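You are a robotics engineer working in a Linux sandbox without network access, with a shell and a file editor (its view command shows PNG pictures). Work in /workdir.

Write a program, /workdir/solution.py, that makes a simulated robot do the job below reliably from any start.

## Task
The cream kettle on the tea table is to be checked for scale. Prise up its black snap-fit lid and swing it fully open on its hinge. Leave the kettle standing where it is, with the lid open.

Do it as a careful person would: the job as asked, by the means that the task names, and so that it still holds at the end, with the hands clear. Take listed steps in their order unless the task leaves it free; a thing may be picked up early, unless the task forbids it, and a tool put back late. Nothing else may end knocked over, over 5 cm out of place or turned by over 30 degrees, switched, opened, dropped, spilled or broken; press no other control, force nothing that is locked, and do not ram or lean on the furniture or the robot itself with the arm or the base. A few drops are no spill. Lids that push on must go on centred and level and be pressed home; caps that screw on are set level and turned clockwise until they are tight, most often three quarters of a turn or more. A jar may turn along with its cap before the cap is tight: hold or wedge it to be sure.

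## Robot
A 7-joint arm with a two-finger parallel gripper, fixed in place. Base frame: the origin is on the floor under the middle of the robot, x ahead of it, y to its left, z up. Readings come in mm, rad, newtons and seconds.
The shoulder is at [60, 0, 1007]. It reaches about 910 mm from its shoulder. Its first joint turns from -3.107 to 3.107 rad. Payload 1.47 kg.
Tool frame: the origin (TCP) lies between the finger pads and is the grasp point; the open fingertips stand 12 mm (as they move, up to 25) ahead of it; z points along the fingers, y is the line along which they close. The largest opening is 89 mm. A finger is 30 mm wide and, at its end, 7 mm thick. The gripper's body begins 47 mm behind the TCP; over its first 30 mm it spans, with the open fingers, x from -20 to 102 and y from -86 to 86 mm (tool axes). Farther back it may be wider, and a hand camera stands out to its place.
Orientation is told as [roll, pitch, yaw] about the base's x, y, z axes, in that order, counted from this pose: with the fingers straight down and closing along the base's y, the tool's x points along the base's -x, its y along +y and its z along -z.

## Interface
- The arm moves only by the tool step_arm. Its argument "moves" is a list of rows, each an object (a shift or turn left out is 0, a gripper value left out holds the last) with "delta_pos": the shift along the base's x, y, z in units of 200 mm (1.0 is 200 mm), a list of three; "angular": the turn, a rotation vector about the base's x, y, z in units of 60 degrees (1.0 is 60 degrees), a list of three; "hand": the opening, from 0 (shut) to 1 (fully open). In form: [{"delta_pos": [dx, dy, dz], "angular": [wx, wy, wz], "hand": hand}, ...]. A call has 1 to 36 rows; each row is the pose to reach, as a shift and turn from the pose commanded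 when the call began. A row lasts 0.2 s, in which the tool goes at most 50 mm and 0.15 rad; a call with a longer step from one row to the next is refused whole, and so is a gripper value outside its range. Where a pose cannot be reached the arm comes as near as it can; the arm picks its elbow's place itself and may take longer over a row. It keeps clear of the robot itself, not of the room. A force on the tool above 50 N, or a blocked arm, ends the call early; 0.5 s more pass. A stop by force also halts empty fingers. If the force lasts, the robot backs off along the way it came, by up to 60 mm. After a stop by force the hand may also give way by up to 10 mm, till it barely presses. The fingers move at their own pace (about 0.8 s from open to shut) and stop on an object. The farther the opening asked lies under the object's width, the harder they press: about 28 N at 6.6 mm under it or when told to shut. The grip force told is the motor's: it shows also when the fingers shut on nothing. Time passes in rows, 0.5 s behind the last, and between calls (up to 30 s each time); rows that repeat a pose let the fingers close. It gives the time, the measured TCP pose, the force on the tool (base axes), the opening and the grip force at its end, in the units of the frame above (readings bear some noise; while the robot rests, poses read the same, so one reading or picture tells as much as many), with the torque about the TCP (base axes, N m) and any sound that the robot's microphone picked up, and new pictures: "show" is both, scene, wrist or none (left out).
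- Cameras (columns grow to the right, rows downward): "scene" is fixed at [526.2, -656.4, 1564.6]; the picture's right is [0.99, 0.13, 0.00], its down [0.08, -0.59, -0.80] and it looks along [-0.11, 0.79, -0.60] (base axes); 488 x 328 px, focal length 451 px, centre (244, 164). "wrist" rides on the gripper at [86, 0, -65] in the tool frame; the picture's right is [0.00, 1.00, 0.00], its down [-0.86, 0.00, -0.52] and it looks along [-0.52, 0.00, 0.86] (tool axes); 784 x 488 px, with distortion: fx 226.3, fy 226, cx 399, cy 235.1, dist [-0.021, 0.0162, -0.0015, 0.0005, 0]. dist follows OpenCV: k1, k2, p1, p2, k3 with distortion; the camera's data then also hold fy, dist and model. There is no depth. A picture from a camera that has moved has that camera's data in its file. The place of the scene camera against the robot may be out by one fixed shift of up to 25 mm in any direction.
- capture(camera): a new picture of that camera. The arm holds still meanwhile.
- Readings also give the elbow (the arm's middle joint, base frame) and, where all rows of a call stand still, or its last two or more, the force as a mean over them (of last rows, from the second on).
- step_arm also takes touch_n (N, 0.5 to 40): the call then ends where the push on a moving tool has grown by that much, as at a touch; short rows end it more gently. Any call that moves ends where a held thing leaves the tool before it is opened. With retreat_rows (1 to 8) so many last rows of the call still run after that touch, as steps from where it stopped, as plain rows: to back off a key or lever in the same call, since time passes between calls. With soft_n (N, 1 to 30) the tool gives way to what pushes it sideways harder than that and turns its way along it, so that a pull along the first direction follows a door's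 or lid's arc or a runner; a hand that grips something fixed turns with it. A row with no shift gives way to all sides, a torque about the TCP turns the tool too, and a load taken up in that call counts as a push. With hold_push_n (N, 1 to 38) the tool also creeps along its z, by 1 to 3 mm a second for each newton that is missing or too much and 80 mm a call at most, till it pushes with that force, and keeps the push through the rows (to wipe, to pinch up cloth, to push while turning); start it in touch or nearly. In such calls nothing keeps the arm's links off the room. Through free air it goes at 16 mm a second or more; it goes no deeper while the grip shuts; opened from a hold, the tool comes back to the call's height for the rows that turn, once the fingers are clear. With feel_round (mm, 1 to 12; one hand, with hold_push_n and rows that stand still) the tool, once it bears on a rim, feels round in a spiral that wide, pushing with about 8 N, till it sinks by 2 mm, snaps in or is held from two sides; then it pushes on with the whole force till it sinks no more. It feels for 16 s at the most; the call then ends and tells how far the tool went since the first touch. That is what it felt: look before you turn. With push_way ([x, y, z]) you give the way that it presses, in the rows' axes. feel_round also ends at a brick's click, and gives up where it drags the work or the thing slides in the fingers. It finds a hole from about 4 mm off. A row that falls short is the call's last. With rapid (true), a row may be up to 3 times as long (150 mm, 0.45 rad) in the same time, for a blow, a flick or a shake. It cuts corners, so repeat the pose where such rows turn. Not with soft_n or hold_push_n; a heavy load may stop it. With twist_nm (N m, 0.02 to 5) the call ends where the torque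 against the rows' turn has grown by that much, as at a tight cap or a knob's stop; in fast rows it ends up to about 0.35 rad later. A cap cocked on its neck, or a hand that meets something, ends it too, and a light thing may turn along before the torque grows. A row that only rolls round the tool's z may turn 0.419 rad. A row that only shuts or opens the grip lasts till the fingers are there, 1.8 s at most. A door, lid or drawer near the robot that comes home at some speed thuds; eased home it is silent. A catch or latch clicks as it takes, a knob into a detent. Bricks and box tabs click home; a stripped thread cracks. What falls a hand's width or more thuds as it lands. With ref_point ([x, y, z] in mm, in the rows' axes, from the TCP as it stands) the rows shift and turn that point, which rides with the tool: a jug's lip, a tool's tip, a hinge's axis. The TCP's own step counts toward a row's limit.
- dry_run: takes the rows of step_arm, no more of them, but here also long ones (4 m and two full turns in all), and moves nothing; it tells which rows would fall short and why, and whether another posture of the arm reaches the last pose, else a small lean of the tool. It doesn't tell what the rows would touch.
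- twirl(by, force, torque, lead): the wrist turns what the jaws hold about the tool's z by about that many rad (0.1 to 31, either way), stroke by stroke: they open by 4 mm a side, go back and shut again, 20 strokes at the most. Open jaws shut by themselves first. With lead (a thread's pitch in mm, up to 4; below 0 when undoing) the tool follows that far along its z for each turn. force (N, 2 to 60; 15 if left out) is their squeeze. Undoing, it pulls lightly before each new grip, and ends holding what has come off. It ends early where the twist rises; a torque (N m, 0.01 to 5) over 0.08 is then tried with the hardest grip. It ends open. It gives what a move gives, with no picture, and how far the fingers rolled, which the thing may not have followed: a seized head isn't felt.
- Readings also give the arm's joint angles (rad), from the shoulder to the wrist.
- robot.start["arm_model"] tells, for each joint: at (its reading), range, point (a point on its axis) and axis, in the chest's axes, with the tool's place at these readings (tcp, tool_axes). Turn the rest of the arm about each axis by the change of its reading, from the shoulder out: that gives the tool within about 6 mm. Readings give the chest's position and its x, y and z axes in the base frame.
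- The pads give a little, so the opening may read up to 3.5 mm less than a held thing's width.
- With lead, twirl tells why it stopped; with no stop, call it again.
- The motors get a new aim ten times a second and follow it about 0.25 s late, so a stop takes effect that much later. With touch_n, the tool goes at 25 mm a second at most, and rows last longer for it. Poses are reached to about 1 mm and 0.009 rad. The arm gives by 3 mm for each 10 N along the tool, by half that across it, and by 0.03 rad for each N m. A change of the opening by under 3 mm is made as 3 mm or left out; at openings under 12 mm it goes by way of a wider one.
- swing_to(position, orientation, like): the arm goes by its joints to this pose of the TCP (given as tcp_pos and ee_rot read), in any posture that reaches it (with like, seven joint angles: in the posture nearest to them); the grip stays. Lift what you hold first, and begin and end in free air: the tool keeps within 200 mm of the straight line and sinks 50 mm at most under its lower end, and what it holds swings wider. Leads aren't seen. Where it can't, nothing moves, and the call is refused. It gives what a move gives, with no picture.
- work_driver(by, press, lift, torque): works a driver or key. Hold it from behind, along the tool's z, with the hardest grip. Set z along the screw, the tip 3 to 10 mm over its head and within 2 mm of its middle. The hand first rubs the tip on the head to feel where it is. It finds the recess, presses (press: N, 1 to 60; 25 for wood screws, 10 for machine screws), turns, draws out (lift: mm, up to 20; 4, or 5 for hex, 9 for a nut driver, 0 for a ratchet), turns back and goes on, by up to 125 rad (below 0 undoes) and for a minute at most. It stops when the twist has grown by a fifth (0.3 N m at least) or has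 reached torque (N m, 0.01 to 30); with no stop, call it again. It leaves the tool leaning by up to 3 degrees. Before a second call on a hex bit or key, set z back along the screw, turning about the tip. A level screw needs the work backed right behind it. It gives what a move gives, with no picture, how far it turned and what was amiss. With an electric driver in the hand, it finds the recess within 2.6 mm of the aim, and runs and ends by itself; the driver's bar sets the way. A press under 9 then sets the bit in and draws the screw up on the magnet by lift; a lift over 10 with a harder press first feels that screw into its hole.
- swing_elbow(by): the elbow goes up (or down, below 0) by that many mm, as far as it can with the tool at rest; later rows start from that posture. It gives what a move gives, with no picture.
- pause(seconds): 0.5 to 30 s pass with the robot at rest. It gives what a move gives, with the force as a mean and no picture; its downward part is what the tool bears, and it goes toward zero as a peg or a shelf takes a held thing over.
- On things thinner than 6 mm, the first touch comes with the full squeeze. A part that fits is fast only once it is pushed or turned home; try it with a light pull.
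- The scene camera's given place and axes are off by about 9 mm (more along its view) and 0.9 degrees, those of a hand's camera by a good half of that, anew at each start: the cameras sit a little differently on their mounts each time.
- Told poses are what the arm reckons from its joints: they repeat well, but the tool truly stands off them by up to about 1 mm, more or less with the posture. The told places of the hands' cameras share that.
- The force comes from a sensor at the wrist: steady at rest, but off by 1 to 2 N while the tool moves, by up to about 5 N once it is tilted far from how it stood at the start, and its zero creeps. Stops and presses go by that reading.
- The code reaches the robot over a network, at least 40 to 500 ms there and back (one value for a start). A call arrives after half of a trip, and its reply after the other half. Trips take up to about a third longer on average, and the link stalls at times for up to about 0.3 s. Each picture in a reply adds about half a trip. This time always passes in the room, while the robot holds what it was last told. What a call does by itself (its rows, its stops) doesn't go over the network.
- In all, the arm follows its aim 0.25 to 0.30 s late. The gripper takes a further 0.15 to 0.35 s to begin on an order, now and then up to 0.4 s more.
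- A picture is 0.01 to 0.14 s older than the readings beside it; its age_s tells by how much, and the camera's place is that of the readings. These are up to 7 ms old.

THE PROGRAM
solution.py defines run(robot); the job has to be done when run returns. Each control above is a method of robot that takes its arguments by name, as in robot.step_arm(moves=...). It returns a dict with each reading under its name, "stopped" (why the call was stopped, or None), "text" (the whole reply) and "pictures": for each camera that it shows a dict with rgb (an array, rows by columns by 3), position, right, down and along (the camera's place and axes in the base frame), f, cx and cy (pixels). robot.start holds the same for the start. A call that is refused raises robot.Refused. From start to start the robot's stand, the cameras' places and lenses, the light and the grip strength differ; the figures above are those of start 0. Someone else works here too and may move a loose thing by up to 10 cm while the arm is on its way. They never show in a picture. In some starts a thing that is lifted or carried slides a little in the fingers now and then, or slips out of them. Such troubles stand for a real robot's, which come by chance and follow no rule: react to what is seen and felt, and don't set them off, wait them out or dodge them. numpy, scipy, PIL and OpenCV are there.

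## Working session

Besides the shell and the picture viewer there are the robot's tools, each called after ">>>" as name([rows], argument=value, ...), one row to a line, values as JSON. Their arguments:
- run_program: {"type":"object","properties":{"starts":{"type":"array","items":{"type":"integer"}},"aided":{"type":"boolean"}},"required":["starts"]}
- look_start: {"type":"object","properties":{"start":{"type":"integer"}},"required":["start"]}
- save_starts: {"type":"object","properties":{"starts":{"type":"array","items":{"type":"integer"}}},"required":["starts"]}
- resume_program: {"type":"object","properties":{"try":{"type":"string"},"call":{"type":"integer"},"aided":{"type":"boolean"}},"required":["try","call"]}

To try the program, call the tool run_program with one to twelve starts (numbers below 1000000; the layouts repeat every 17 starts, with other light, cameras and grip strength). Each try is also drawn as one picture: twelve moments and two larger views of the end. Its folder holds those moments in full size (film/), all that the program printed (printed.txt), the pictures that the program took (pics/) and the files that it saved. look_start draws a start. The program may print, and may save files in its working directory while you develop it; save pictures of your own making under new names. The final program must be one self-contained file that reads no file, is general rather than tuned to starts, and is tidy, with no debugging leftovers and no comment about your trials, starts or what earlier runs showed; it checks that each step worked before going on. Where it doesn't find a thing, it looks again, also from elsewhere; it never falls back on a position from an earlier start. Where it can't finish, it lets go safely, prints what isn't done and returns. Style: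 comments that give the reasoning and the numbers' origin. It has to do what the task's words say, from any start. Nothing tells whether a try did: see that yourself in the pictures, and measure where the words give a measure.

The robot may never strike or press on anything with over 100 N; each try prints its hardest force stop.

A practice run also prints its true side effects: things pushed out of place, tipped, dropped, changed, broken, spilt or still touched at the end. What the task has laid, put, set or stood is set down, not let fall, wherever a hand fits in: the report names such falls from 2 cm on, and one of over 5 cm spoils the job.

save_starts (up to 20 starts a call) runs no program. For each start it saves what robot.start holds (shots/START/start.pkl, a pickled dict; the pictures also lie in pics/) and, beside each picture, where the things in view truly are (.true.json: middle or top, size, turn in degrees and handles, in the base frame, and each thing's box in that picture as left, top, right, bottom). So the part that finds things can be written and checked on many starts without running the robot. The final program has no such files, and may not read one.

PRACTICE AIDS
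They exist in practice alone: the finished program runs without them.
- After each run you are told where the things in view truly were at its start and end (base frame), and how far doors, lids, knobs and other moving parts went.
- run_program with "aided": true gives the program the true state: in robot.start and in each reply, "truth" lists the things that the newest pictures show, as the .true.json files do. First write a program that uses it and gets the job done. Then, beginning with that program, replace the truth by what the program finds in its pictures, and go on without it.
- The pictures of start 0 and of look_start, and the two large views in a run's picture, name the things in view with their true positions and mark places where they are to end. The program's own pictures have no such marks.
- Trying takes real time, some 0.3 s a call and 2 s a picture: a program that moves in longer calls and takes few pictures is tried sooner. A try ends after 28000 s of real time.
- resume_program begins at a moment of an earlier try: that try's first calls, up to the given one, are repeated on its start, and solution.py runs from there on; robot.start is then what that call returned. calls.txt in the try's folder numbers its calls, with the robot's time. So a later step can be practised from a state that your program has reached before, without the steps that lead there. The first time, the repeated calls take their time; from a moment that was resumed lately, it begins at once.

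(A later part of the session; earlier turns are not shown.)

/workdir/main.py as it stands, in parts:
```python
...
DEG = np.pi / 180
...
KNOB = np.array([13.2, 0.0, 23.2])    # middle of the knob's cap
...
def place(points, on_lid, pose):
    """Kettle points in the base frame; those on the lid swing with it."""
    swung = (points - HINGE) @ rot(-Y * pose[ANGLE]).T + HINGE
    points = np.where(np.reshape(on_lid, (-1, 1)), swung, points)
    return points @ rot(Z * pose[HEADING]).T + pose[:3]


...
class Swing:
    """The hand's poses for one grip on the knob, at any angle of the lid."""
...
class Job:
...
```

```bash
cd /workdir && wc -l main.py && cat main.py | sed -n 1,420p
```

```text
650 main.py
"""Prise up the kettle's snap-fit lid and swing it open to its stop.

1. Find the kettle with the wrist camera, by fitting a model of its outline to the edges.
2. Measure it from several sides, which also reveals how the camera sits on its mount.
3. Pinch the knob and turn the whole hand about the hinge. That frees the catch by a twist
   rather than a pull, so the light kettle stays on the table.
4. Feel the stop, let go, stand clear and measure the lid's angle from the side.

Units are mm, rad, N and N m. A kettle pose is [x, y, z, heading of the spout, lid angle].
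"""
from collections import namedtuple

import cv2
import numpy as np
from scipy import ndimage
from scipy.spatial.transform import Rotation

X, Y, Z = np.eye(3)
DEG = np.pi / 180


class Setback(Exception):
    """A step did not work; the hand has to stand clear and look again."""


def rot(vector):
    return Rotation.from_rotvec(vector).as_matrix()


def level(heading):
    return np.array([np.cos(heading), np.sin(heading), 0.0])


# ------------------------------------------------------------------------------- the kettle
# Its shape, measured in calibrated close-ups. The origin is the middle of the shut lid at
# the hinge's height; x points to the spout, y runs along the hinge, z is up.
HEADING, ANGLE = 3, 4                 # places in a pose
LID_RADIUS = 58.8
HINGE = np.array([-61.5, 0.0, 0.0])
KNOB = np.array([13.2, 0.0, 23.2])    # middle of the knob's cap
KNOB_WIDTH = 24.0
FULLY_OPEN = 82 * DEG                 # the hinge's stop
RAISED = 15 * DEG                     # a lid that is let go lies below this or stands above 70

Part = namedtuple("Part", "name points on_lid")


def rings(profile, count=72, cut=np.inf):
    """Points of an upright body of revolution, from (radius, height) pairs, cut off in x."""
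    a = np.linspace(0, 2 * np.pi, count, endpoint=False)
    return np.vstack([np.c_[np.minimum(r * np.cos(a), cut), r * np.sin(a), np.full(count, z)]
                      for r, z in profile])


def kettle_parts():
    """The dark parts as convex point clouds. Nameless ones are shiny or often hidden: they
    give no edges to rely on, but they do hide the edges of the others."""
    ball = rings([(11.5 * np.cos(b), 11.5 * np.sin(b)) for b in np.linspace(-1.45, 1.45, 11)], 20)
    bends = [(-62, -19.5), (-95.2, -19.5), (-107.6, -22.6), (-117.2, -31.0), (-121.7, -43.0),
             (-126.3, -135), (-111, -152), (-72, -155)]
    balls = [ball + [x, 0, z] for x, z in bends]
    dome = [(LID_RADIUS, -1.5), (LID_RADIUS, 1.1), (52, 4.5), (35, 7.2), (15, 8.6)]
    spout = [[x, side * y, z] for x, y in ((38, 48), (78, 9)) for side in (-1, 1) for z in (-8, -2)]
    hinge = [[x, y, z] for x in (-65, -55) for y in (-16, 16) for z in (-5, 3)]
    return [
        Part("lid", rings(dome, cut=43), True),
        Part("lid", rings([(52.6, -6.8), (52.6, -1.5)], cut=40), True),
        Part("lid", rings([(10.5, -3.3), (KNOB_WIDTH / 2, 0), (10.5, 3.3)], 24) + KNOB, True),
        Part("lid", rings([(5, -15), (5, -3)], 12) + KNOB, True),
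        Part(None, rings([(56, -6), (56, -3)], 36), False),
        Part(None, np.array(spout, float), False),
        Part(None, np.array(hinge, float), False),
    ] + [Part("handle" if i < 5 else None, np.vstack(balls[i:i + 2]), False)
         for i in range(len(balls) - 1)]


PARTS = kettle_parts()


def place(points, on_lid, pose):
    """Kettle points in the base frame; those on the lid swing with it."""
    swung = (points - HINGE) @ rot(-Y * pose[ANGLE]).T + HINGE
    points = np.where(np.reshape(on_lid, (-1, 1)), swung, points)
    return points @ rot(Z * pose[HEADING]).T + pose[:3]


def hinge_line(pose):
    """A point on the hinge, and the axis about which the lid opens."""
    return place(HINGE, False, pose)[0], level(pose[HEADING] - np.pi / 2)


# ----------------------------------------------------------------------------------- seeing
# The camera's error ("mount") is its shift and turn in its own axes, and the pixels by which
# blur makes a dark thing look larger. It is said to be off by about 5 mm and 0.5 degrees.
MOUNT_SPREAD = np.array([4, 4, 4, 0.005, 0.005, 0.005, 0.3])
MOUNT_KNOWN = MOUNT_SPREAD * 1e-4
GOOD_FIT = 0.6      # share of the outline that must lie on edges; fingers or floor hide some

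Edges = namedtuple("Edges", "points on_lid names normals pixels miss weight")


class View:
    """A wrist picture with its camera."""

    def __init__(self, picture):
        self.position = np.array(picture["position"], float)
        self.axes = np.array([picture[k] for k in ("right", "down", "along")], float).T
        self.focal = np.array([picture["f"], picture.get("fy", picture["f"])])
        self.centre = np.array([picture["cx"], picture["cy"]])
        self.distortion = picture.get("dist", np.zeros(5))
        # In the brightest channel, coloured things stand out from black as well as pale ones.
        self.grey = cv2.GaussianBlur(picture["rgb"].astype(np.float32), (0, 0), 0.8).max(axis=2)

    def project(self, points, mount):
        seen = ((points - self.position) @ self.axes - mount[:3]) @ rot(mount[3:6])
        x, y = (np.clip(seen[..., i] / np.maximum(seen[..., 2], 1e-3), -3, 3) for i in (0, 1))
        k1, k2, p1, p2, k3 = self.distortion
        r2 = x * x + y * y
        radial = 1 + r2 * (k1 + r2 * (k2 + r2 * k3))
        bent = [x * radial + 2 * p1 * x * y + p2 * (r2 + 2 * x * x),
                y * radial + 2 * p2 * x * y + p1 * (r2 + 2 * y * y)]
        return np.stack(bent, -1) * self.focal + self.centre

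    def brightness(self, pixels):
        """NaN outside the picture."""
        return ndimage.map_coordinates(self.grey, [pixels[..., 1], pixels[..., 0]],
                                       order=1, cval=np.nan)


def outline(view, pose, mount):
    """Model points on the dark silhouette, 3 pixels apart, with their outward normals."""
    hulls = []
    for part in PARTS:
        pixels = view.project(place(part.points, part.on_lid, pose), mount)
        corners = cv2.convexHull(pixels.astype(np.float32), returnPoints=False)[:, 0]
        sides = np.roll(pixels[corners], -1, 0) - pixels[corners]
        lengths = np.linalg.norm(sides, axis=1) + 1e-9
        normals = sides[:, ::-1] * [1, -1] / lengths[:, None]
        hulls.append((part.points[corners], pixels[corners], sides, lengths, normals))

    def outside(hull, pixels):
        _, corners, _, _, normals = hull
        return (pixels @ normals.T - (corners * normals).sum(1)).max(1)

    found = []
    for part, hull in zip(PARTS, hulls):
        if part.name is None:
            continue
        points, corners, sides, lengths, normals = hull
        ends = np.cumsum(lengths)
        along = np.arange(0, ends[-1], 3.0)
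        i = np.searchsorted(ends, along)
        share = (1 - (ends[i] - along) / lengths[i])[:, None]
        pixels = corners[i] + share * sides[i]
        # An edge shows only where no other dark part lies on it or right beside it.
        free = np.ones(len(i), bool)
        for other in hulls:
            if other is not hull:
                free &= outside(other, pixels) > -0.05
                free &= outside(other, pixels + 3 * normals[i]) > 1
        points = points[i] + share * (np.roll(points, -1, 0) - points)[i]
        found.append((points[free], np.full(free.sum(), part.on_lid),
                      np.full(free.sum(), part.name), normals[i][free]))
    return [np.concatenate(column) for column in zip(*found)]


def find_edges(view, pose, mount, reach):
    """Seek a step from dark to bright within `reach` pixels across the model's outline."""
    points, on_lid, names, normals = outline(view, pose, mount)
    pixels = view.project(place(points, on_lid, pose), mount) + mount[6] * normals
    offsets = np.arange(-reach - 2.5, reach + 2.6, 0.5)
    profile = view.brightness(pixels[:, None] + offsets[:, None] * normals[:, None])
    rise = np.nan_to_num(profile[:, 4:] - profile[:, :-4])      # over 2 pixels
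    offsets, profile = offsets[2:-2], np.nan_to_num(profile[:, 2:-2])
    before, top, after = rise[:, :-2], rise[:, 1:-1], rise[:, 2:]
    nearness = np.exp(-0.5 * (offsets[1:-1] / (1.5 * reach)) ** 2)
    peaks = np.where((top >= before) & (top >= after), top, 0)
    at = np.arange(len(points)), np.argmax(peaks * nearness, axis=1)
    bend = np.minimum(before[at] - 2 * top[at] + after[at], -1e-6)
    miss = offsets[1:-1][at[1]] + np.clip(0.25 * (before[at] - after[at]) / bend, -0.25, 0.25)
    # Contrast is relative, so the light does not matter: grain stays under 0.12, and black
    # against the table gives more than 0.4.
    contrast = peaks[at] / (profile[:, 1:-1][at] + 20)
    weight = np.where(contrast > 0.12, np.minimum(contrast / 0.4, 1), 0)
    return Edges(points, on_lid, names, normals, pixels + miss[:, None] * normals, miss, weight)


def adjust(seen, state, prior, spread, scales):
    """Robust least squares of pose and mount (`state`) on a list of (view, edges).
    `spread` tells how far each value may stray from `prior`."""
    def misses(s):
        return np.concatenate([
            ((e.pixels - v.project(place(e.points, e.on_lid, s[:5]), s[5:])) * e.normals).sum(1)
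            for v, e in seen]) - s[-1]

    weight = np.concatenate([e.weight for _, e in seen])
    for scale in scales:
        miss = misses(state)
        slope = np.array([miss - misses(state + step) for step in np.diag(spread) * 1e-3]).T * 1e3
        weighted = slope.T * weight / (1 + (miss / scale) ** 2) ** 2
        step = np.linalg.solve(weighted @ slope + np.eye(len(state)),
                               weighted @ miss - (state - prior) / spread)
        state = state + step * spread
    return state


def fit(views, pose, mount, pose_spread, mount_spread=MOUNT_KNOWN, reaches=(6, 4, 3, 2)):
    """Draw the model onto the edges of all views, seeking them ever more narrowly."""
    state = prior = np.r_[pose, mount]
    for reach in reaches:
        seen = [(view, find_edges(view, state[:5], state[5:], reach)) for view in views]
        state = adjust(seen, state, prior, np.r_[pose_spread, mount_spread],
                       (reach, reach / 2, reach / 4))
    return state[:5], state[5:]


def agreement(view, pose, mount, names=("lid", "handle"), within=1.0):
    """The share of the outline that lies on an edge, for the part where it is least."""
    edges = find_edges(view, pose, mount, within + 1)
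    hit = (edges.weight > 0) & (np.abs(edges.miss) < within)
    return min(hit[edges.names == name].sum() / max((edges.names == name).sum(), 10)
               for name in names)


def dark_discs(view, mount):
    """The likeliest middles of level dark discs; the lid's size gives their distance."""
    scale, half = 130, 210      # a plan view at about the picture's own grain, out to 58 degrees
    eye = view.position + view.axes @ mount[:3]
    tangents = np.arange(-half, half + 1) / scale
    rays = np.stack(np.broadcast_arrays(tangents[None, :], tangents[:, None], -1.0), -1)
    plan = np.log(view.brightness(view.project(eye + rays, mount)) + 20)
    gy, gx = np.nan_to_num(np.gradient(plan))
    size = np.hypot(gx, gy) + 0.05      # every clear edge counts the same
    drops = np.geomspace(130, 650, 42)  # from right under the fingers to below a table's top
    scores = []
    for drop in drops:
        radius = LID_RADIUS / drop * scale
        dx, dy = np.meshgrid(*[np.arange(-int(radius) - 3, int(radius) + 4)] * 2)
        distance = np.hypot(dx, dy) + 1e-9
        ring = np.exp(-0.5 * (distance - radius) ** 2)
        ring /= ring.sum() * distance
        scores.append(cv2.filter2D(gx / size, -1, ring * dx) + cv2.filter2D(gy / size, -1, ring * dy))
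    best, drop = np.max(scores, 0), drops[np.argmax(scores, 0)]
    peaks = np.argwhere((best == ndimage.maximum_filter(best, 25)) & (best > 0.15))
    peaks = sorted(map(tuple, peaks), key=lambda at: -best[at])[:4]
    return [eye + rays[at] * drop[at] for at in peaks]


def likely_headings(view, middle, mount):
    """Headings that put something dark where handle and spout belong, and light beside it."""
    dark = [[x, 0, -15] for x in (-75, -85, -95, -105, -115)] + [[55, 0, -4]]
    light = [[x, y, -15] for x in (-80, -95, -110) for y in (-24, 24)]
    headings = np.arange(0, 360, 2) * DEG
    points = np.array([place(np.array(dark + light), False, np.r_[middle, h, 0]) for h in headings])
    shade = np.log(np.nan_to_num(view.brightness(view.project(points, mount)), nan=100) + 20)
    score = shade[:, len(dark):].mean(1) - shade[:, :len(dark)].mean(1)
    peaks = np.flatnonzero(score == ndimage.maximum_filter1d(score, 15, mode="wrap"))
    return headings[peaks[np.argsort(-score[peaks])][:2]]


def find_shut_kettle(view, mount):
    """Search one picture. The handle tells the lid from other discs, such as the power base."""
    best, best_share = None, GOOD_FIT
    for middle in dark_discs(view, mount):
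        for heading in likely_headings(view, middle, mount):
            pose, _ = fit([view], np.r_[middle, heading, 0], mount, [20, 20, 20, 0.2, 1 * DEG])
            share = agreement(view, pose, mount)
            if share > best_share:
                best, best_share = pose, share
    return best


def find_raised_lid(view, near, mount):
    """The pose of a kettle that stands about at `near`, if its lid stands up; else None."""
    guesses = [np.r_[near[:ANGLE], angle] for angle in np.arange(40, 95, 3) * DEG]
    guesses.sort(key=lambda pose: -agreement(view, pose, mount, ["lid"], within=4))
    # The kettle may have slid and turned a little, but it still stands on the same table.
    poses = [fit([view], guess, mount, [8, 8, 0.5, 0.1, 0.1], reaches=(10, 6, 4, 3, 2, 2))[0]
             for guess in guesses[:3]]
    pose = max(poses, key=lambda pose: agreement(view, pose, mount))
    return pose if agreement(view, pose, mount) > GOOD_FIT and pose[ANGLE] > RAISED else None


def combine(sightings, mount):
    """One pose, and the mount, from (view, pose) pairs that were taken with the hand turned
    differently. None if they disagree, as when the kettle was moved in between."""
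    views = [view for view, _ in sightings]
    spread = np.array([20, 20, 20, 0.2, 2 * DEG])
    state = np.r_[sightings[-1][1], mount]
    seen = [(view, find_edges(view, pose, mount, 2)) for view, pose in sightings]
    state = adjust(seen, state, state, np.r_[spread, MOUNT_SPREAD], (50, 10, 4, 2, 1))
    pose, mount = fit(views, state[:5], state[5:], spread, MOUNT_SPREAD, reaches=(2, 2))
    # No camera is off by four times its spread; such a fit explains a move away.
    plausible = np.all(np.abs(mount) < 4 * MOUNT_SPREAD)
    if plausible and all(agreement(view, pose, mount) > GOOD_FIT for view in views):
        return pose, mount
    return None


# ----------------------------------------------------------------------------------- moving
SHOULDER = np.array([60.0, 0.0, 1007.0])
TOOL_AT_ZERO = np.diag([-1.0, 1.0, -1.0])    # the tool's axes at roll = pitch = yaw = 0
WIDE, AJAR, SHUT = 1.0, 0.48, 0.0            # ajar leaves 9 mm on either side of the knob

Pose = namedtuple("Pose", "position axes")


def leaning(lean, heading):
    """Tool axes with the fingers leaning from straight down towards `heading`. The camera is
    on top, where it sees the lid in plan and where the last joint is in mid range."""
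    return rot(Z * heading) @ rot(-Y * lean) @ TOOL_AT_ZERO @ rot(Z * np.pi)


def shifted(pose, by):
    return Pose(pose.position + by, pose.axes)


def backed_off(pose, by):
    return shifted(pose, -by * pose.axes[:, 2])


def bearing(point):
    return np.arctan2(point[1] - SHOULDER[1], point[0] - SHOULDER[0])


class Arm:
    """Moves by absolute poses. Rows count from the commanded pose, so that is kept here."""

    def __init__(self, robot):
        self.robot = robot
        self.accept(robot.start)

    def accept(self, reply):
        """Go on from where the tool really is."""
        axes = Rotation.from_euler("xyz", reply["ee_rot"]).as_matrix() @ TOOL_AT_ZERO
        self.pose = Pose(np.array(reply["tcp_pos"], float), axes)

    def turn_to(self, pose):
        return Rotation.from_matrix(pose.axes @ self.pose.axes.T).as_rotvec()

    def rows(self, poses):
        return [{"delta_pos": ((pose.position - self.pose.position) / 200).tolist(),
                 "angular": (self.turn_to(pose) / (60 * DEG)).tolist()} for pose in poses]

    def can_follow(self, poses):
        return "fall short" not in self.robot.dry_run(moves=self.rows(poses))["text"]

    def follow(self, poses, hand=None, **options):
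        """Run one call. The reply's "arrived" tells whether it got to the last pose."""
        rows = self.rows(poses)
        if hand is not None:
            rows = [dict(row, hand=hand) for row in rows]
        reply = self.robot.step_arm(moves=rows, **options)
        arrived = not reply["stopped"] and "out of reach" not in reply["text"]
        if arrived:
            self.pose = poses[-1]
        else:
            self.accept(reply)
        return dict(reply, arrived=arrived)

    def go(self, goal, hand=None, step=35, **options):
        """In a straight line, in rows within the limits of 50 mm and 0.15 rad, then settle."""
        start, turn = self.pose, self.turn_to(goal)
        shift = goal.position - start.position
        count = int(max(np.linalg.norm(shift) / step, np.linalg.norm(turn) / 0.11)) + 1
        poses = [Pose(start.position + share * shift, rot(share * turn) @ start.axes)
                 for share in np.arange(1, count + 1) / count] + [goal]
        for first in range(0, len(poses), 36):
            reply = self.follow(poses[first:first + 36], hand, **options)
            if not reply["arrived"]:
                break
        return reply

    def travel(self, goal, hand=None):
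        """Through free air. Falling short is left to the caller; meeting something is not."""
        reply = self.go(goal, hand)
        if reply["stopped"]:
            raise Setback("the arm was stopped on its way: " + reply["stopped"])
        return reply

    def set_hand(self, hand):
        return self.follow([self.pose], hand)

    def unwind_to(self, goal):
        """Reach `goal` elbow up and in the arm's own plane, far from the joints' ends.
        With the elbow out to one side, straight moves wind the first joint up to its end."""
        angles = Rotation.from_matrix(goal.axes @ TOOL_AT_ZERO.T).as_euler("xyz")
        upright = [float(bearing(goal.position)), -0.6, 0.0, 2.1, 0.0, 1.0, 0.0]
        for _ in range(2):
            try:
                self.accept(self.robot.swing_elbow(by=200))
                self.accept(self.robot.swing_to(position=goal.position.tolist(),
                                                orientation=angles.tolist(), like=upright))
                return
            except self.robot.Refused:
                # No way by the joints: go there by rows, rolling the last joint towards its
                # middle first, and change the posture on the spot.
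                roll = self.follow([self.pose])["joint angles"][6]
                self.travel(Pose(self.pose.position, self.pose.axes @ rot(-Z * roll / 2)))
                self.travel(goal)

    def look(self):
        return View(self.robot.capture(camera="wrist")["pictures"]["wrist"])


# ---------------------------------------------------------------------------------- the job
ATTEMPTS = 4
# Lookouts ahead of the robot and to both sides, at about the hand's height at rest, which is
# well over anything on a table: (bearing, distance from the shoulder, height).
LOOKOUTS = [(0.0, 410, 1250), (-0.45, 410, 1250), (0.45, 410, 1250), (-0.2, 480, 1200),
            (-0.95, 410, 1250), (0.95, 410, 1250)]
# Close views: (lean, heading off the kettle's bearing, TCP short of the knob, TCP over it).
# Lean and heading vary widely, since only turning the hand shows the camera's offset.
CLOSE_VIEWS = [(1.0, 0.25, 110, 100), (0.55, 0.7, 75, 70), (0.8, -0.65, 60, 70)]
# Grips: (lean, heading off the hinge's axis, towards the handle). A hand that leans along the
# hinge does much of the swing by rolling; the later ones keep the wrist nearer for a far kettle.
GRIPS = [(0.7, 0.35), (0.9, 0.6), (1.05, 0.9), (1.2, 1.15)]
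# The knob in the tool's axes: 4 mm inside the tips (23 mm ahead at this opening) and 6 mm
# towards the pads' lower edge, which leaves their corners 5 mm over the lid.
KNOB_IN_TOOL = np.array([-6.5, 0.0, 18.0])
```

```bash
cd /workdir && cat main.py | sed -n 421,900p
```

```text
STAND_OFF = 50          # along the fingers, before the grip and after it
PRESS = 1.0             # the arc lies this much low, to keep the kettle's weight on the table
CATCH_FREE = 10 * DEG   # the catch lets go within 4 degrees
# Torques about the hinge. The free lid takes under 0.15 N m; with the kettle hanging on to it,
# at a catch that holds or at the stop, it takes 0.3 to 0.5 N m more.
CATCH_TORQUE, STOP_TORQUE = 0.4, 0.2
OVERRUN = 9 * DEG       # the hand may have to go this far past the stop if the knob slid


class Swing:
    """The hand's poses for one grip on the knob, at any angle of the lid."""

    def __init__(self, kettle, lean, turn):
        self.kettle = kettle
        self.hinge, self.axis = hinge_line(kettle)
        # The hand comes along the hinge from the robot's side.
        side = np.sign(self.axis @ (self.hinge - SHOULDER)) or 1.0
        self.outward = side * self.axis
        axes = leaning(lean, np.arctan2(self.outward[1], self.outward[0]) - side * turn)
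        knob = place(KNOB, False, kettle)[0]
        self.shut = Pose(knob - axes @ KNOB_IN_TOOL, axes)

    def grip(self, angle):
        turn = rot(self.axis * angle)
        return Pose(self.hinge + turn @ (self.shut.position - self.hinge), turn @ self.shut.axes)

    def arc(self, start, end, step):
        angles = np.linspace(start, end, int(abs(end - start) / step) + 2)[1:]
        return [shifted(self.grip(angle), -PRESS * Z) for angle in angles]

    def clear_of(self, grip):
        """Beyond the lid's edge and over its top (105 mm up when open): free to turn there."""
        back = backed_off(grip, STAND_OFF)
        rise = max(self.hinge[2] + 150 - back.position[2], 0)
        return shifted(back, rise * Z - 70 * self.outward)

    def side_view(self, back, up, aside):
        """Looking along the hinge, where the standing lid is seen edge on."""
        position = self.hinge - back * self.outward + up * Z + aside * level(self.kettle[HEADING])
        return Pose(position, leaning(1.0, np.arctan2(self.outward[1], self.outward[0])))

    def resistance(self, reply):
        """The torque about the hinge against opening, with the sensor's offset in it."""
        lever = (np.array(reply["tcp_pos"]) - self.hinge) / 1000
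        return -self.axis @ (np.array(reply["moment"]) + np.cross(lever, reply["force"]))


class Job:
    def __init__(self, robot):
        self.arm = Arm(robot)
        self.mount = np.zeros(7)
        self.kettle = None      # its pose as last seen
        self.swing = None       # set while the fingers are at the lid

    def survey(self):
        """Find the kettle from above, from one lookout after the other."""
        for number, (heading, distance, height) in enumerate(LOOKOUTS):
            lookout = Pose(SHOULDER * [1, 1, 0] + distance * level(heading) + height * Z,
                           leaning(0.7, heading))
            if number == 0:
                if self.kettle is not None:     # a swing needs room, so leave the table first
                    self.arm.travel(shifted(lookout, -40 * X), WIDE)
                self.arm.unwind_to(lookout)
            self.arm.travel(lookout, WIDE)
            view = self.arm.look()
            found = None if self.kettle is None else find_raised_lid(view, self.kettle, self.mount)
            if found is None:
                found = find_shut_kettle(view, self.mount)
            if found is not None:
                self.kettle = found
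                return
        raise Setback("the kettle was not found")

    def sight(self, pose):
        """Look from `pose`; the shut kettle is sought anew, as someone may have moved it."""
        self.arm.travel(pose, WIDE)
        view = self.arm.look()
        found = find_shut_kettle(view, self.mount)
        if found is None:
            raise Setback("the kettle was lost from view")
        self.kettle = found
        return view, found

    def agree_on(self, sightings):
        result = combine(sightings, self.mount)
        if result is not None:
            self.kettle, self.mount = result
        return result is not None

    def choose_grip(self):
        """The first grip with which the arm can do the whole swing and leave again."""
        for grip in GRIPS:
            swing, angle = Swing(self.kettle, *grip), self.kettle[ANGLE]
            path = [backed_off(swing.grip(angle), STAND_OFF), swing.grip(angle)]
            path += swing.arc(angle, FULLY_OPEN + OVERRUN, 7 * DEG)
            path += [backed_off(path[-1], STAND_OFF), swing.clear_of(path[-1])]
            if angle > RAISED:
                path.insert(0, swing.clear_of(swing.grip(angle)))
            if self.arm.can_follow(path):
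                return grip
        raise Setback("the arm cannot follow the lid's swing from here")

    def close_in(self):
        """Measure the shut kettle and end just before its knob. The last picture is taken
        there, so a kettle that was moved on the way is noticed and measured again."""
        for _ in range(3):
            sightings = []
            for lean, turn, back, up in CLOSE_VIEWS:
                knob = place(KNOB, False, self.kettle)[0]
                heading = bearing(knob) + turn
                pose = Pose(knob - back * level(heading) + up * Z, leaning(lean, heading))
                sightings.append(self.sight(pose))
            if not self.agree_on(sightings):
                continue
            grip = self.choose_grip()
            before = backed_off(Swing(self.kettle, *grip).grip(self.kettle[ANGLE]), STAND_OFF)
            if self.agree_on(sightings + [self.sight(before)]):
                return Swing(self.kettle, *grip)
        raise Setback("the views of the kettle do not agree")

    def come_round(self):
        """End just before the knob of a lid that stands up, but not yet at its stop."""
        swing = Swing(self.kettle, *self.choose_grip())
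        self.arm.travel(swing.clear_of(swing.grip(self.kettle[ANGLE])), AJAR)
        return swing

    def pinch_knob(self, swing):
        """Returns the sensor's reading from just before the grip, as the zero of resistance."""
        grip = swing.grip(self.kettle[ANGLE])
        self.swing = swing
        self.arm.travel(backed_off(grip, STAND_OFF - 10), AJAR)
        reply = self.arm.go(grip, step=5, touch_n=4)
        # The fingers may brush the lid at the very end; earlier, something is in their way.
        if np.linalg.norm(reply["tcp_pos"] - grip.position) > 5:
            raise Setback("the fingers did not get round the knob")
        unloaded = swing.resistance(reply)
        self.check_hold(self.arm.set_hand(SHUT))
        return unloaded

    @staticmethod
    def check_hold(reply):
        # The pads' give takes up to 3.5 mm off the reading.
        if not KNOB_WIDTH - 5 < reply["gripper_width"] < KNOB_WIDTH + 3:
            raise Setback("the knob is not in the fingers")

    def turn_lid(self, start, end, step):
        """Along the arc, giving up at a push that no lid of this weight explains."""
        poses = self.swing.arc(start, end, step)
        reply = self.arm.follow(poses + poses[-1:], touch_n=25)
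        self.check_hold(reply)
        if not reply["arrived"]:
            raise Setback("the swing was cut short: " + (reply["stopped"] or "out of reach"))
        return self.swing.resistance(reply)

    def open_lid(self, unloaded):
        """Prise the lid off its catch and swing it on. Tells whether the stop was felt."""
        angle = self.kettle[ANGLE]
        if angle < CATCH_FREE:
            if self.turn_lid(angle, CATCH_FREE, 1 * DEG) - unloaded > CATCH_TORQUE:
                self.turn_lid(CATCH_FREE, angle, 1 * DEG)
                raise Setback("the catch did not let go")
            angle = CATCH_FREE
        # The sensor's offset changes as the hand tilts, so its zero is taken anew near the stop.
        near = FULLY_OPEN - 6 * DEG
        free = self.turn_lid(angle, near, 3 * DEG)
        angle = near
        for goal in np.arange(FULLY_OPEN + 1 * DEG, FULLY_OPEN + OVERRUN, 1.5 * DEG):
            if self.turn_lid(angle, goal, 1.5 * DEG) - free > STOP_TORQUE:
                return True
            angle = goal
        return False

    def let_go(self):
        """Open and leave along the fingers, which is away from the lid at any angle."""
        swing, self.swing = self.swing, None
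        if swing is not None:
            self.arm.set_hand(AJAR)
            grip = self.arm.pose
            self.arm.go(backed_off(grip, STAND_OFF), step=15)
            self.arm.go(swing.clear_of(grip))

    def inspect(self, swing):
        """Tells whether the lid stands up; if so, the kettle's pose then holds its angle."""
        for place_of_view in ((130, 145, 35), (150, 130, 0)):
            self.arm.travel(swing.side_view(*place_of_view), WIDE)
            found = find_raised_lid(self.arm.look(), self.kettle, self.mount)
            if found is not None:
                self.kettle = found
                return True
        return False

    def attempt(self, standing):
        """One go at the lid, from where it is. Returns when the hand is clear again."""
        if not standing:
            self.survey()
        swing = self.come_round() if self.kettle[ANGLE] > RAISED else self.close_in()
        felt_stop = False
        try:
            felt_stop = self.open_lid(self.pinch_knob(swing))
        except Setback as setback:
            print("Letting go:", setback)
        self.let_go()
        return swing, felt_stop

    def do(self):
        """Returns None when the lid is seen fully open, else what is amiss."""
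        standing, amiss = False, None
        for _ in range(ATTEMPTS):
            try:
                swing, felt_stop = self.attempt(standing)
                standing = self.inspect(swing)
                # A picture gives the angle to about 1.5 degrees; it gets twice that when the
                # hand has felt the stop as well.
                if standing and self.kettle[ANGLE] > FULLY_OPEN - (3 if felt_stop else 1.5) * DEG:
                    return None
                amiss = "the lid stands short of its stop" if standing else "the lid is not up"
            except (Setback, self.arm.robot.Refused) as setback:
                self.let_go()
                standing, amiss = False, str(setback)
            print("Not open yet:", amiss)
        return amiss


def run(robot):
    job = Job(robot)
    amiss = job.do()
    if amiss is None:
        print(f"The lid stands open, seen at {job.kettle[ANGLE] / DEG:.1f} degrees.")
    else:
        print(f"Not done: the kettle's lid is not known to be fully open ({amiss}).")
```

```bash
cd /workdir && cp main.py solution.py && ls runs | tail -5
```

```text
010_start5
010_start6
010_start8
010_start9
011_start3
```

>>> run_program(starts=[0,1,2])

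```text
start 0: the program ran to its end; ended at 45 s after 24 calls; force stops 0; side effects: none; picture: runs/012_start0/film.png
truly, at the start (base frame, mm): kettle lid middle [651.0, -113.0, 999.0], turned to -0.0 degrees (shut 0.0, open 82.0)
truly, at the end (base frame, mm): kettle lid middle [651.0, -163.0, 1056.0], turned to 82.0 degrees (shut 0.0, open 82.0); kettle middle [650.0, -141.0, 898.0], turned -90.0 degrees; kettle switch middle [553.0, -166.0, 822.0], turned to 0.0 degrees (shut 0.0, open 14.0); lunch box lid middle [787.0, 20.0, 867.0], turned to -0.0 degrees (shut 0.0, open 105.0); mug middle [750.0, -350.0, 847.0], turned -60.0 degrees
truly, parts that move: kettle lid turns from 0 (shut) to 82 (open) degrees: -0 at the start, -0 to 82 on the way, 82 at the end; kettle switch turns from 0 (shut) to 14 (open) degrees: -0 at the start, -0 to -0 on the way, 0 at the end; lunch box lid turns from 0 (shut) to 105 (open) degrees: -0 at the start, -0 to -0 on the way, -0 at the end; tea table left drawer slides from 0 (shut) to 336 (open) mm: 0 at the start, 0 to 0 on the way, 0 at the end
The lid stands open, seen at 81.9 degrees.

start 1: the program ran to its end; ended at 49 s after 24 calls; force stops 0; side effects: none; picture: runs/012_start1/film.png
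truly, at the start (base frame, mm): kettle lid middle [651.0, -213.0, 999.0], turned to -0.0 degrees (shut 0.0, open 82.0)
truly, at the end (base frame, mm): kettle lid middle [651.0, -263.0, 1056.0], turned to 82.0 degrees (shut 0.0, open 82.0); kettle middle [650.0, -241.0, 898.0], turned -90.0 degrees; kettle switch middle [553.0, -266.0, 822.0], turned to 0.0 degrees (shut 0.0, open 14.0); lunch box lid middle [787.0, -80.0, 867.0], turned to -0.0 degrees (shut 0.0, open 105.0); mug middle [750.0, -450.0, 847.0], turned -60.0 degrees
truly, parts that move: kettle lid turns from 0 (shut) to 82 (open) degrees: -0 at the start, -0 to 82 on the way, 82 at the end; kettle switch turns from 0 (shut) to 14 (open) degrees: -0 at the start, -0 to -0 on the way, 0 at the end; lunch box lid turns from 0 (shut) to 105 (open) degrees: -0 at the start, -0 to -0 on the way, -0 at the end; tea table left drawer slides from 0 (shut) to 336 (open) mm: 0 at the start, 0 to 0 on the way, 0 at the end
The lid stands open, seen at 82.1 degrees.

start 2: the program ran to its end; ended at 48 s after 24 calls; force stops 0; side effects: none; picture: runs/012_start2/film.png
truly, at the start (base frame, mm): kettle lid middle [601.0, -164.0, 999.0], turned to -0.0 degrees (shut 0.0, open 82.0); kettle switch middle [503.0, -216.0, 822.0], turned to -0.0 degrees (shut 0.0, open 14.0); kettle middle [600.0, -192.0, 898.0], turned -90.0 degrees
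truly, at the end (base frame, mm): kettle lid middle [600.0, -216.0, 1056.0], turned to 81.9 degrees (shut 0.0, open 82.0); kettle middle [600.0, -194.0, 898.0], turned -92.0 degrees; kettle switch middle [502.0, -214.0, 822.0], turned to 0.0 degrees (shut 0.0, open 14.0); lunch box lid middle [737.0, -31.0, 867.0], turned to -0.0 degrees (shut 0.0, open 105.0); mug middle [700.0, -400.0, 847.0], turned -60.0 degrees
truly, parts that move: kettle lid turns from 0 (shut) to 82 (open) degrees: -0 at the start, -0 to 82 on the way, 81.9 at the end; kettle switch turns from 0 (shut) to 14 (open) degrees: -0 at the start, -0 to -0 on the way, 0 at the end; lunch box lid turns from 0 (shut) to 105 (open) degrees: -0 at the start, -0 to -0 on the way, -0 at the end; tea table left drawer slides from 0 (shut) to 336 (open) mm: 0 at the start, 0 to 0 on the way, 0 at the end
The lid stands open, seen at 82.3 degrees.
```

View /workdir/runs/012_start0/film.png

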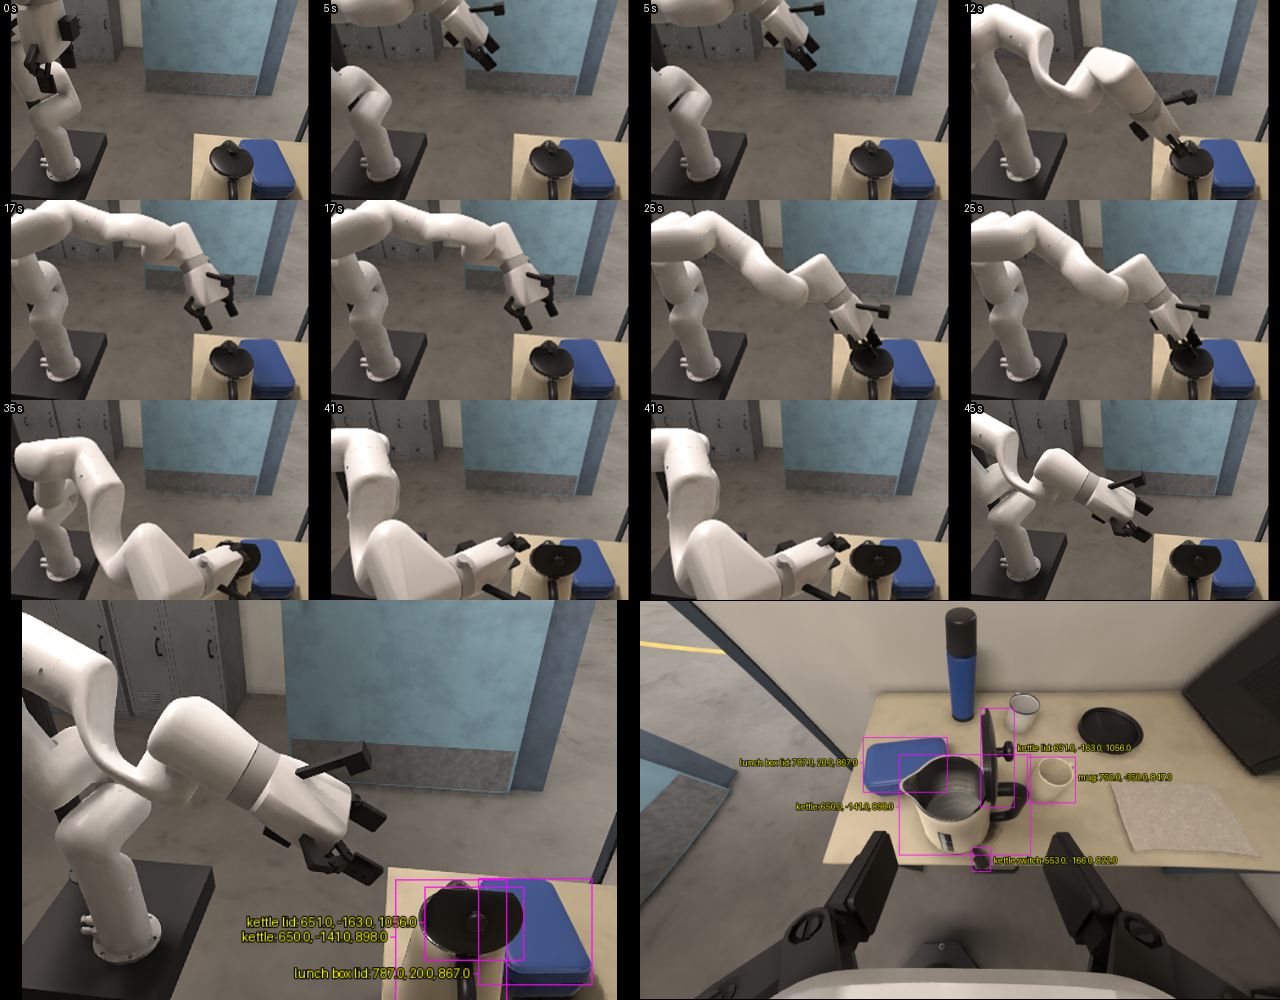

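```bash
cd /workdir && cat runs/012_start2/calls.txt; ls runs/012_start2 runs/012_start2/pics
```

```text
1 0.9 s swing_elbow
2 4.5 s swing_to
3 5.6 s step_arm
4 5.8 s capture
5 8.9 s step_arm
6 9.0 s capture
7 12.1 s step_arm
8 12.2 s capture
9 16.9 s step_arm
10 17.1 s capture
11 18.3 s dry_run
12 20.4 s step_arm
13 20.6 s capture
14 23.4 s step_arm
15 25.8 s step_arm
16 27.9 s step_arm
17 31.0 s step_arm
18 36.5 s step_arm
19 38.4 s step_arm
20 40.2 s step_arm
21 41.9 s step_arm
22 43.4 s step_arm
23 47.3 s step_arm
24 47.5 s capture
runs/012_start2:
calls.txt
film
film.png
pics
printed.txt
solution.py

runs/012_start2/pics:
000_scene.json
000_scene.png
000_wrist.json
000_wrist.png
005_wrist.json
005_wrist.png
007_wrist.json
007_wrist.png
010_wrist.json
010_wrist.png
012_wrist.json
012_wrist.png
016_wrist.json
016_wrist.png
032_wrist.json
032_wrist.png
```

```bash
cd /workdir && cat > dev_log.py <<'EOF'


# ---- development wrapper (not part of the final program)
_run = run


class Logged:
    def __init__(self, robot):
        self._r = robot
        self.start = robot.start
        self.Refused = robot.Refused
        self.n = 0

    def __getattr__(self, name):
        f = getattr(self._r, name)

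        def call(**kw):
            self.n += 1
            try:
                r = f(**kw)
            except self._r.Refused as e:
                print(self.n, name, "REFUSED", e)
                raise
            if "force" in r:
                print(self.n, name, "t=%.1f" % r["time"], "p", np.round(r["tcp_pos"], 1), "F", np.round(r["force"], 1),
                      "M", np.round(r["moment"], 2), "w", r["gripper_width"], "J", np.round(r["joint angles"], 2), r["stopped"] or "")
            elif name == "dry_run":
                print(self.n, name, r["text"][:200])
            return r
        return call


_res = Swing.resistance
def _resistance(self, reply):
    v = _res(self, reply)
    print("    resistance %.3f" % v)
    return v
Swing.resistance = _resistance
_pk = Job.pinch_knob
def _pinch(self, swing):
    print("    kettle", np.round(self.kettle[:3], 1), np.round(self.kettle[3:] / DEG, 1), "knob", np.round(place(KNOB, False, self.kettle)[0], 1), "mount", np.round(self.mount, 3))
    return _pk(self, swing)
Job.pinch_knob = _pinch


def run(robot):
    _run(Logged(robot))
EOF
cat main.py dev_log.py > solution.py
```

```text
(no output)
```

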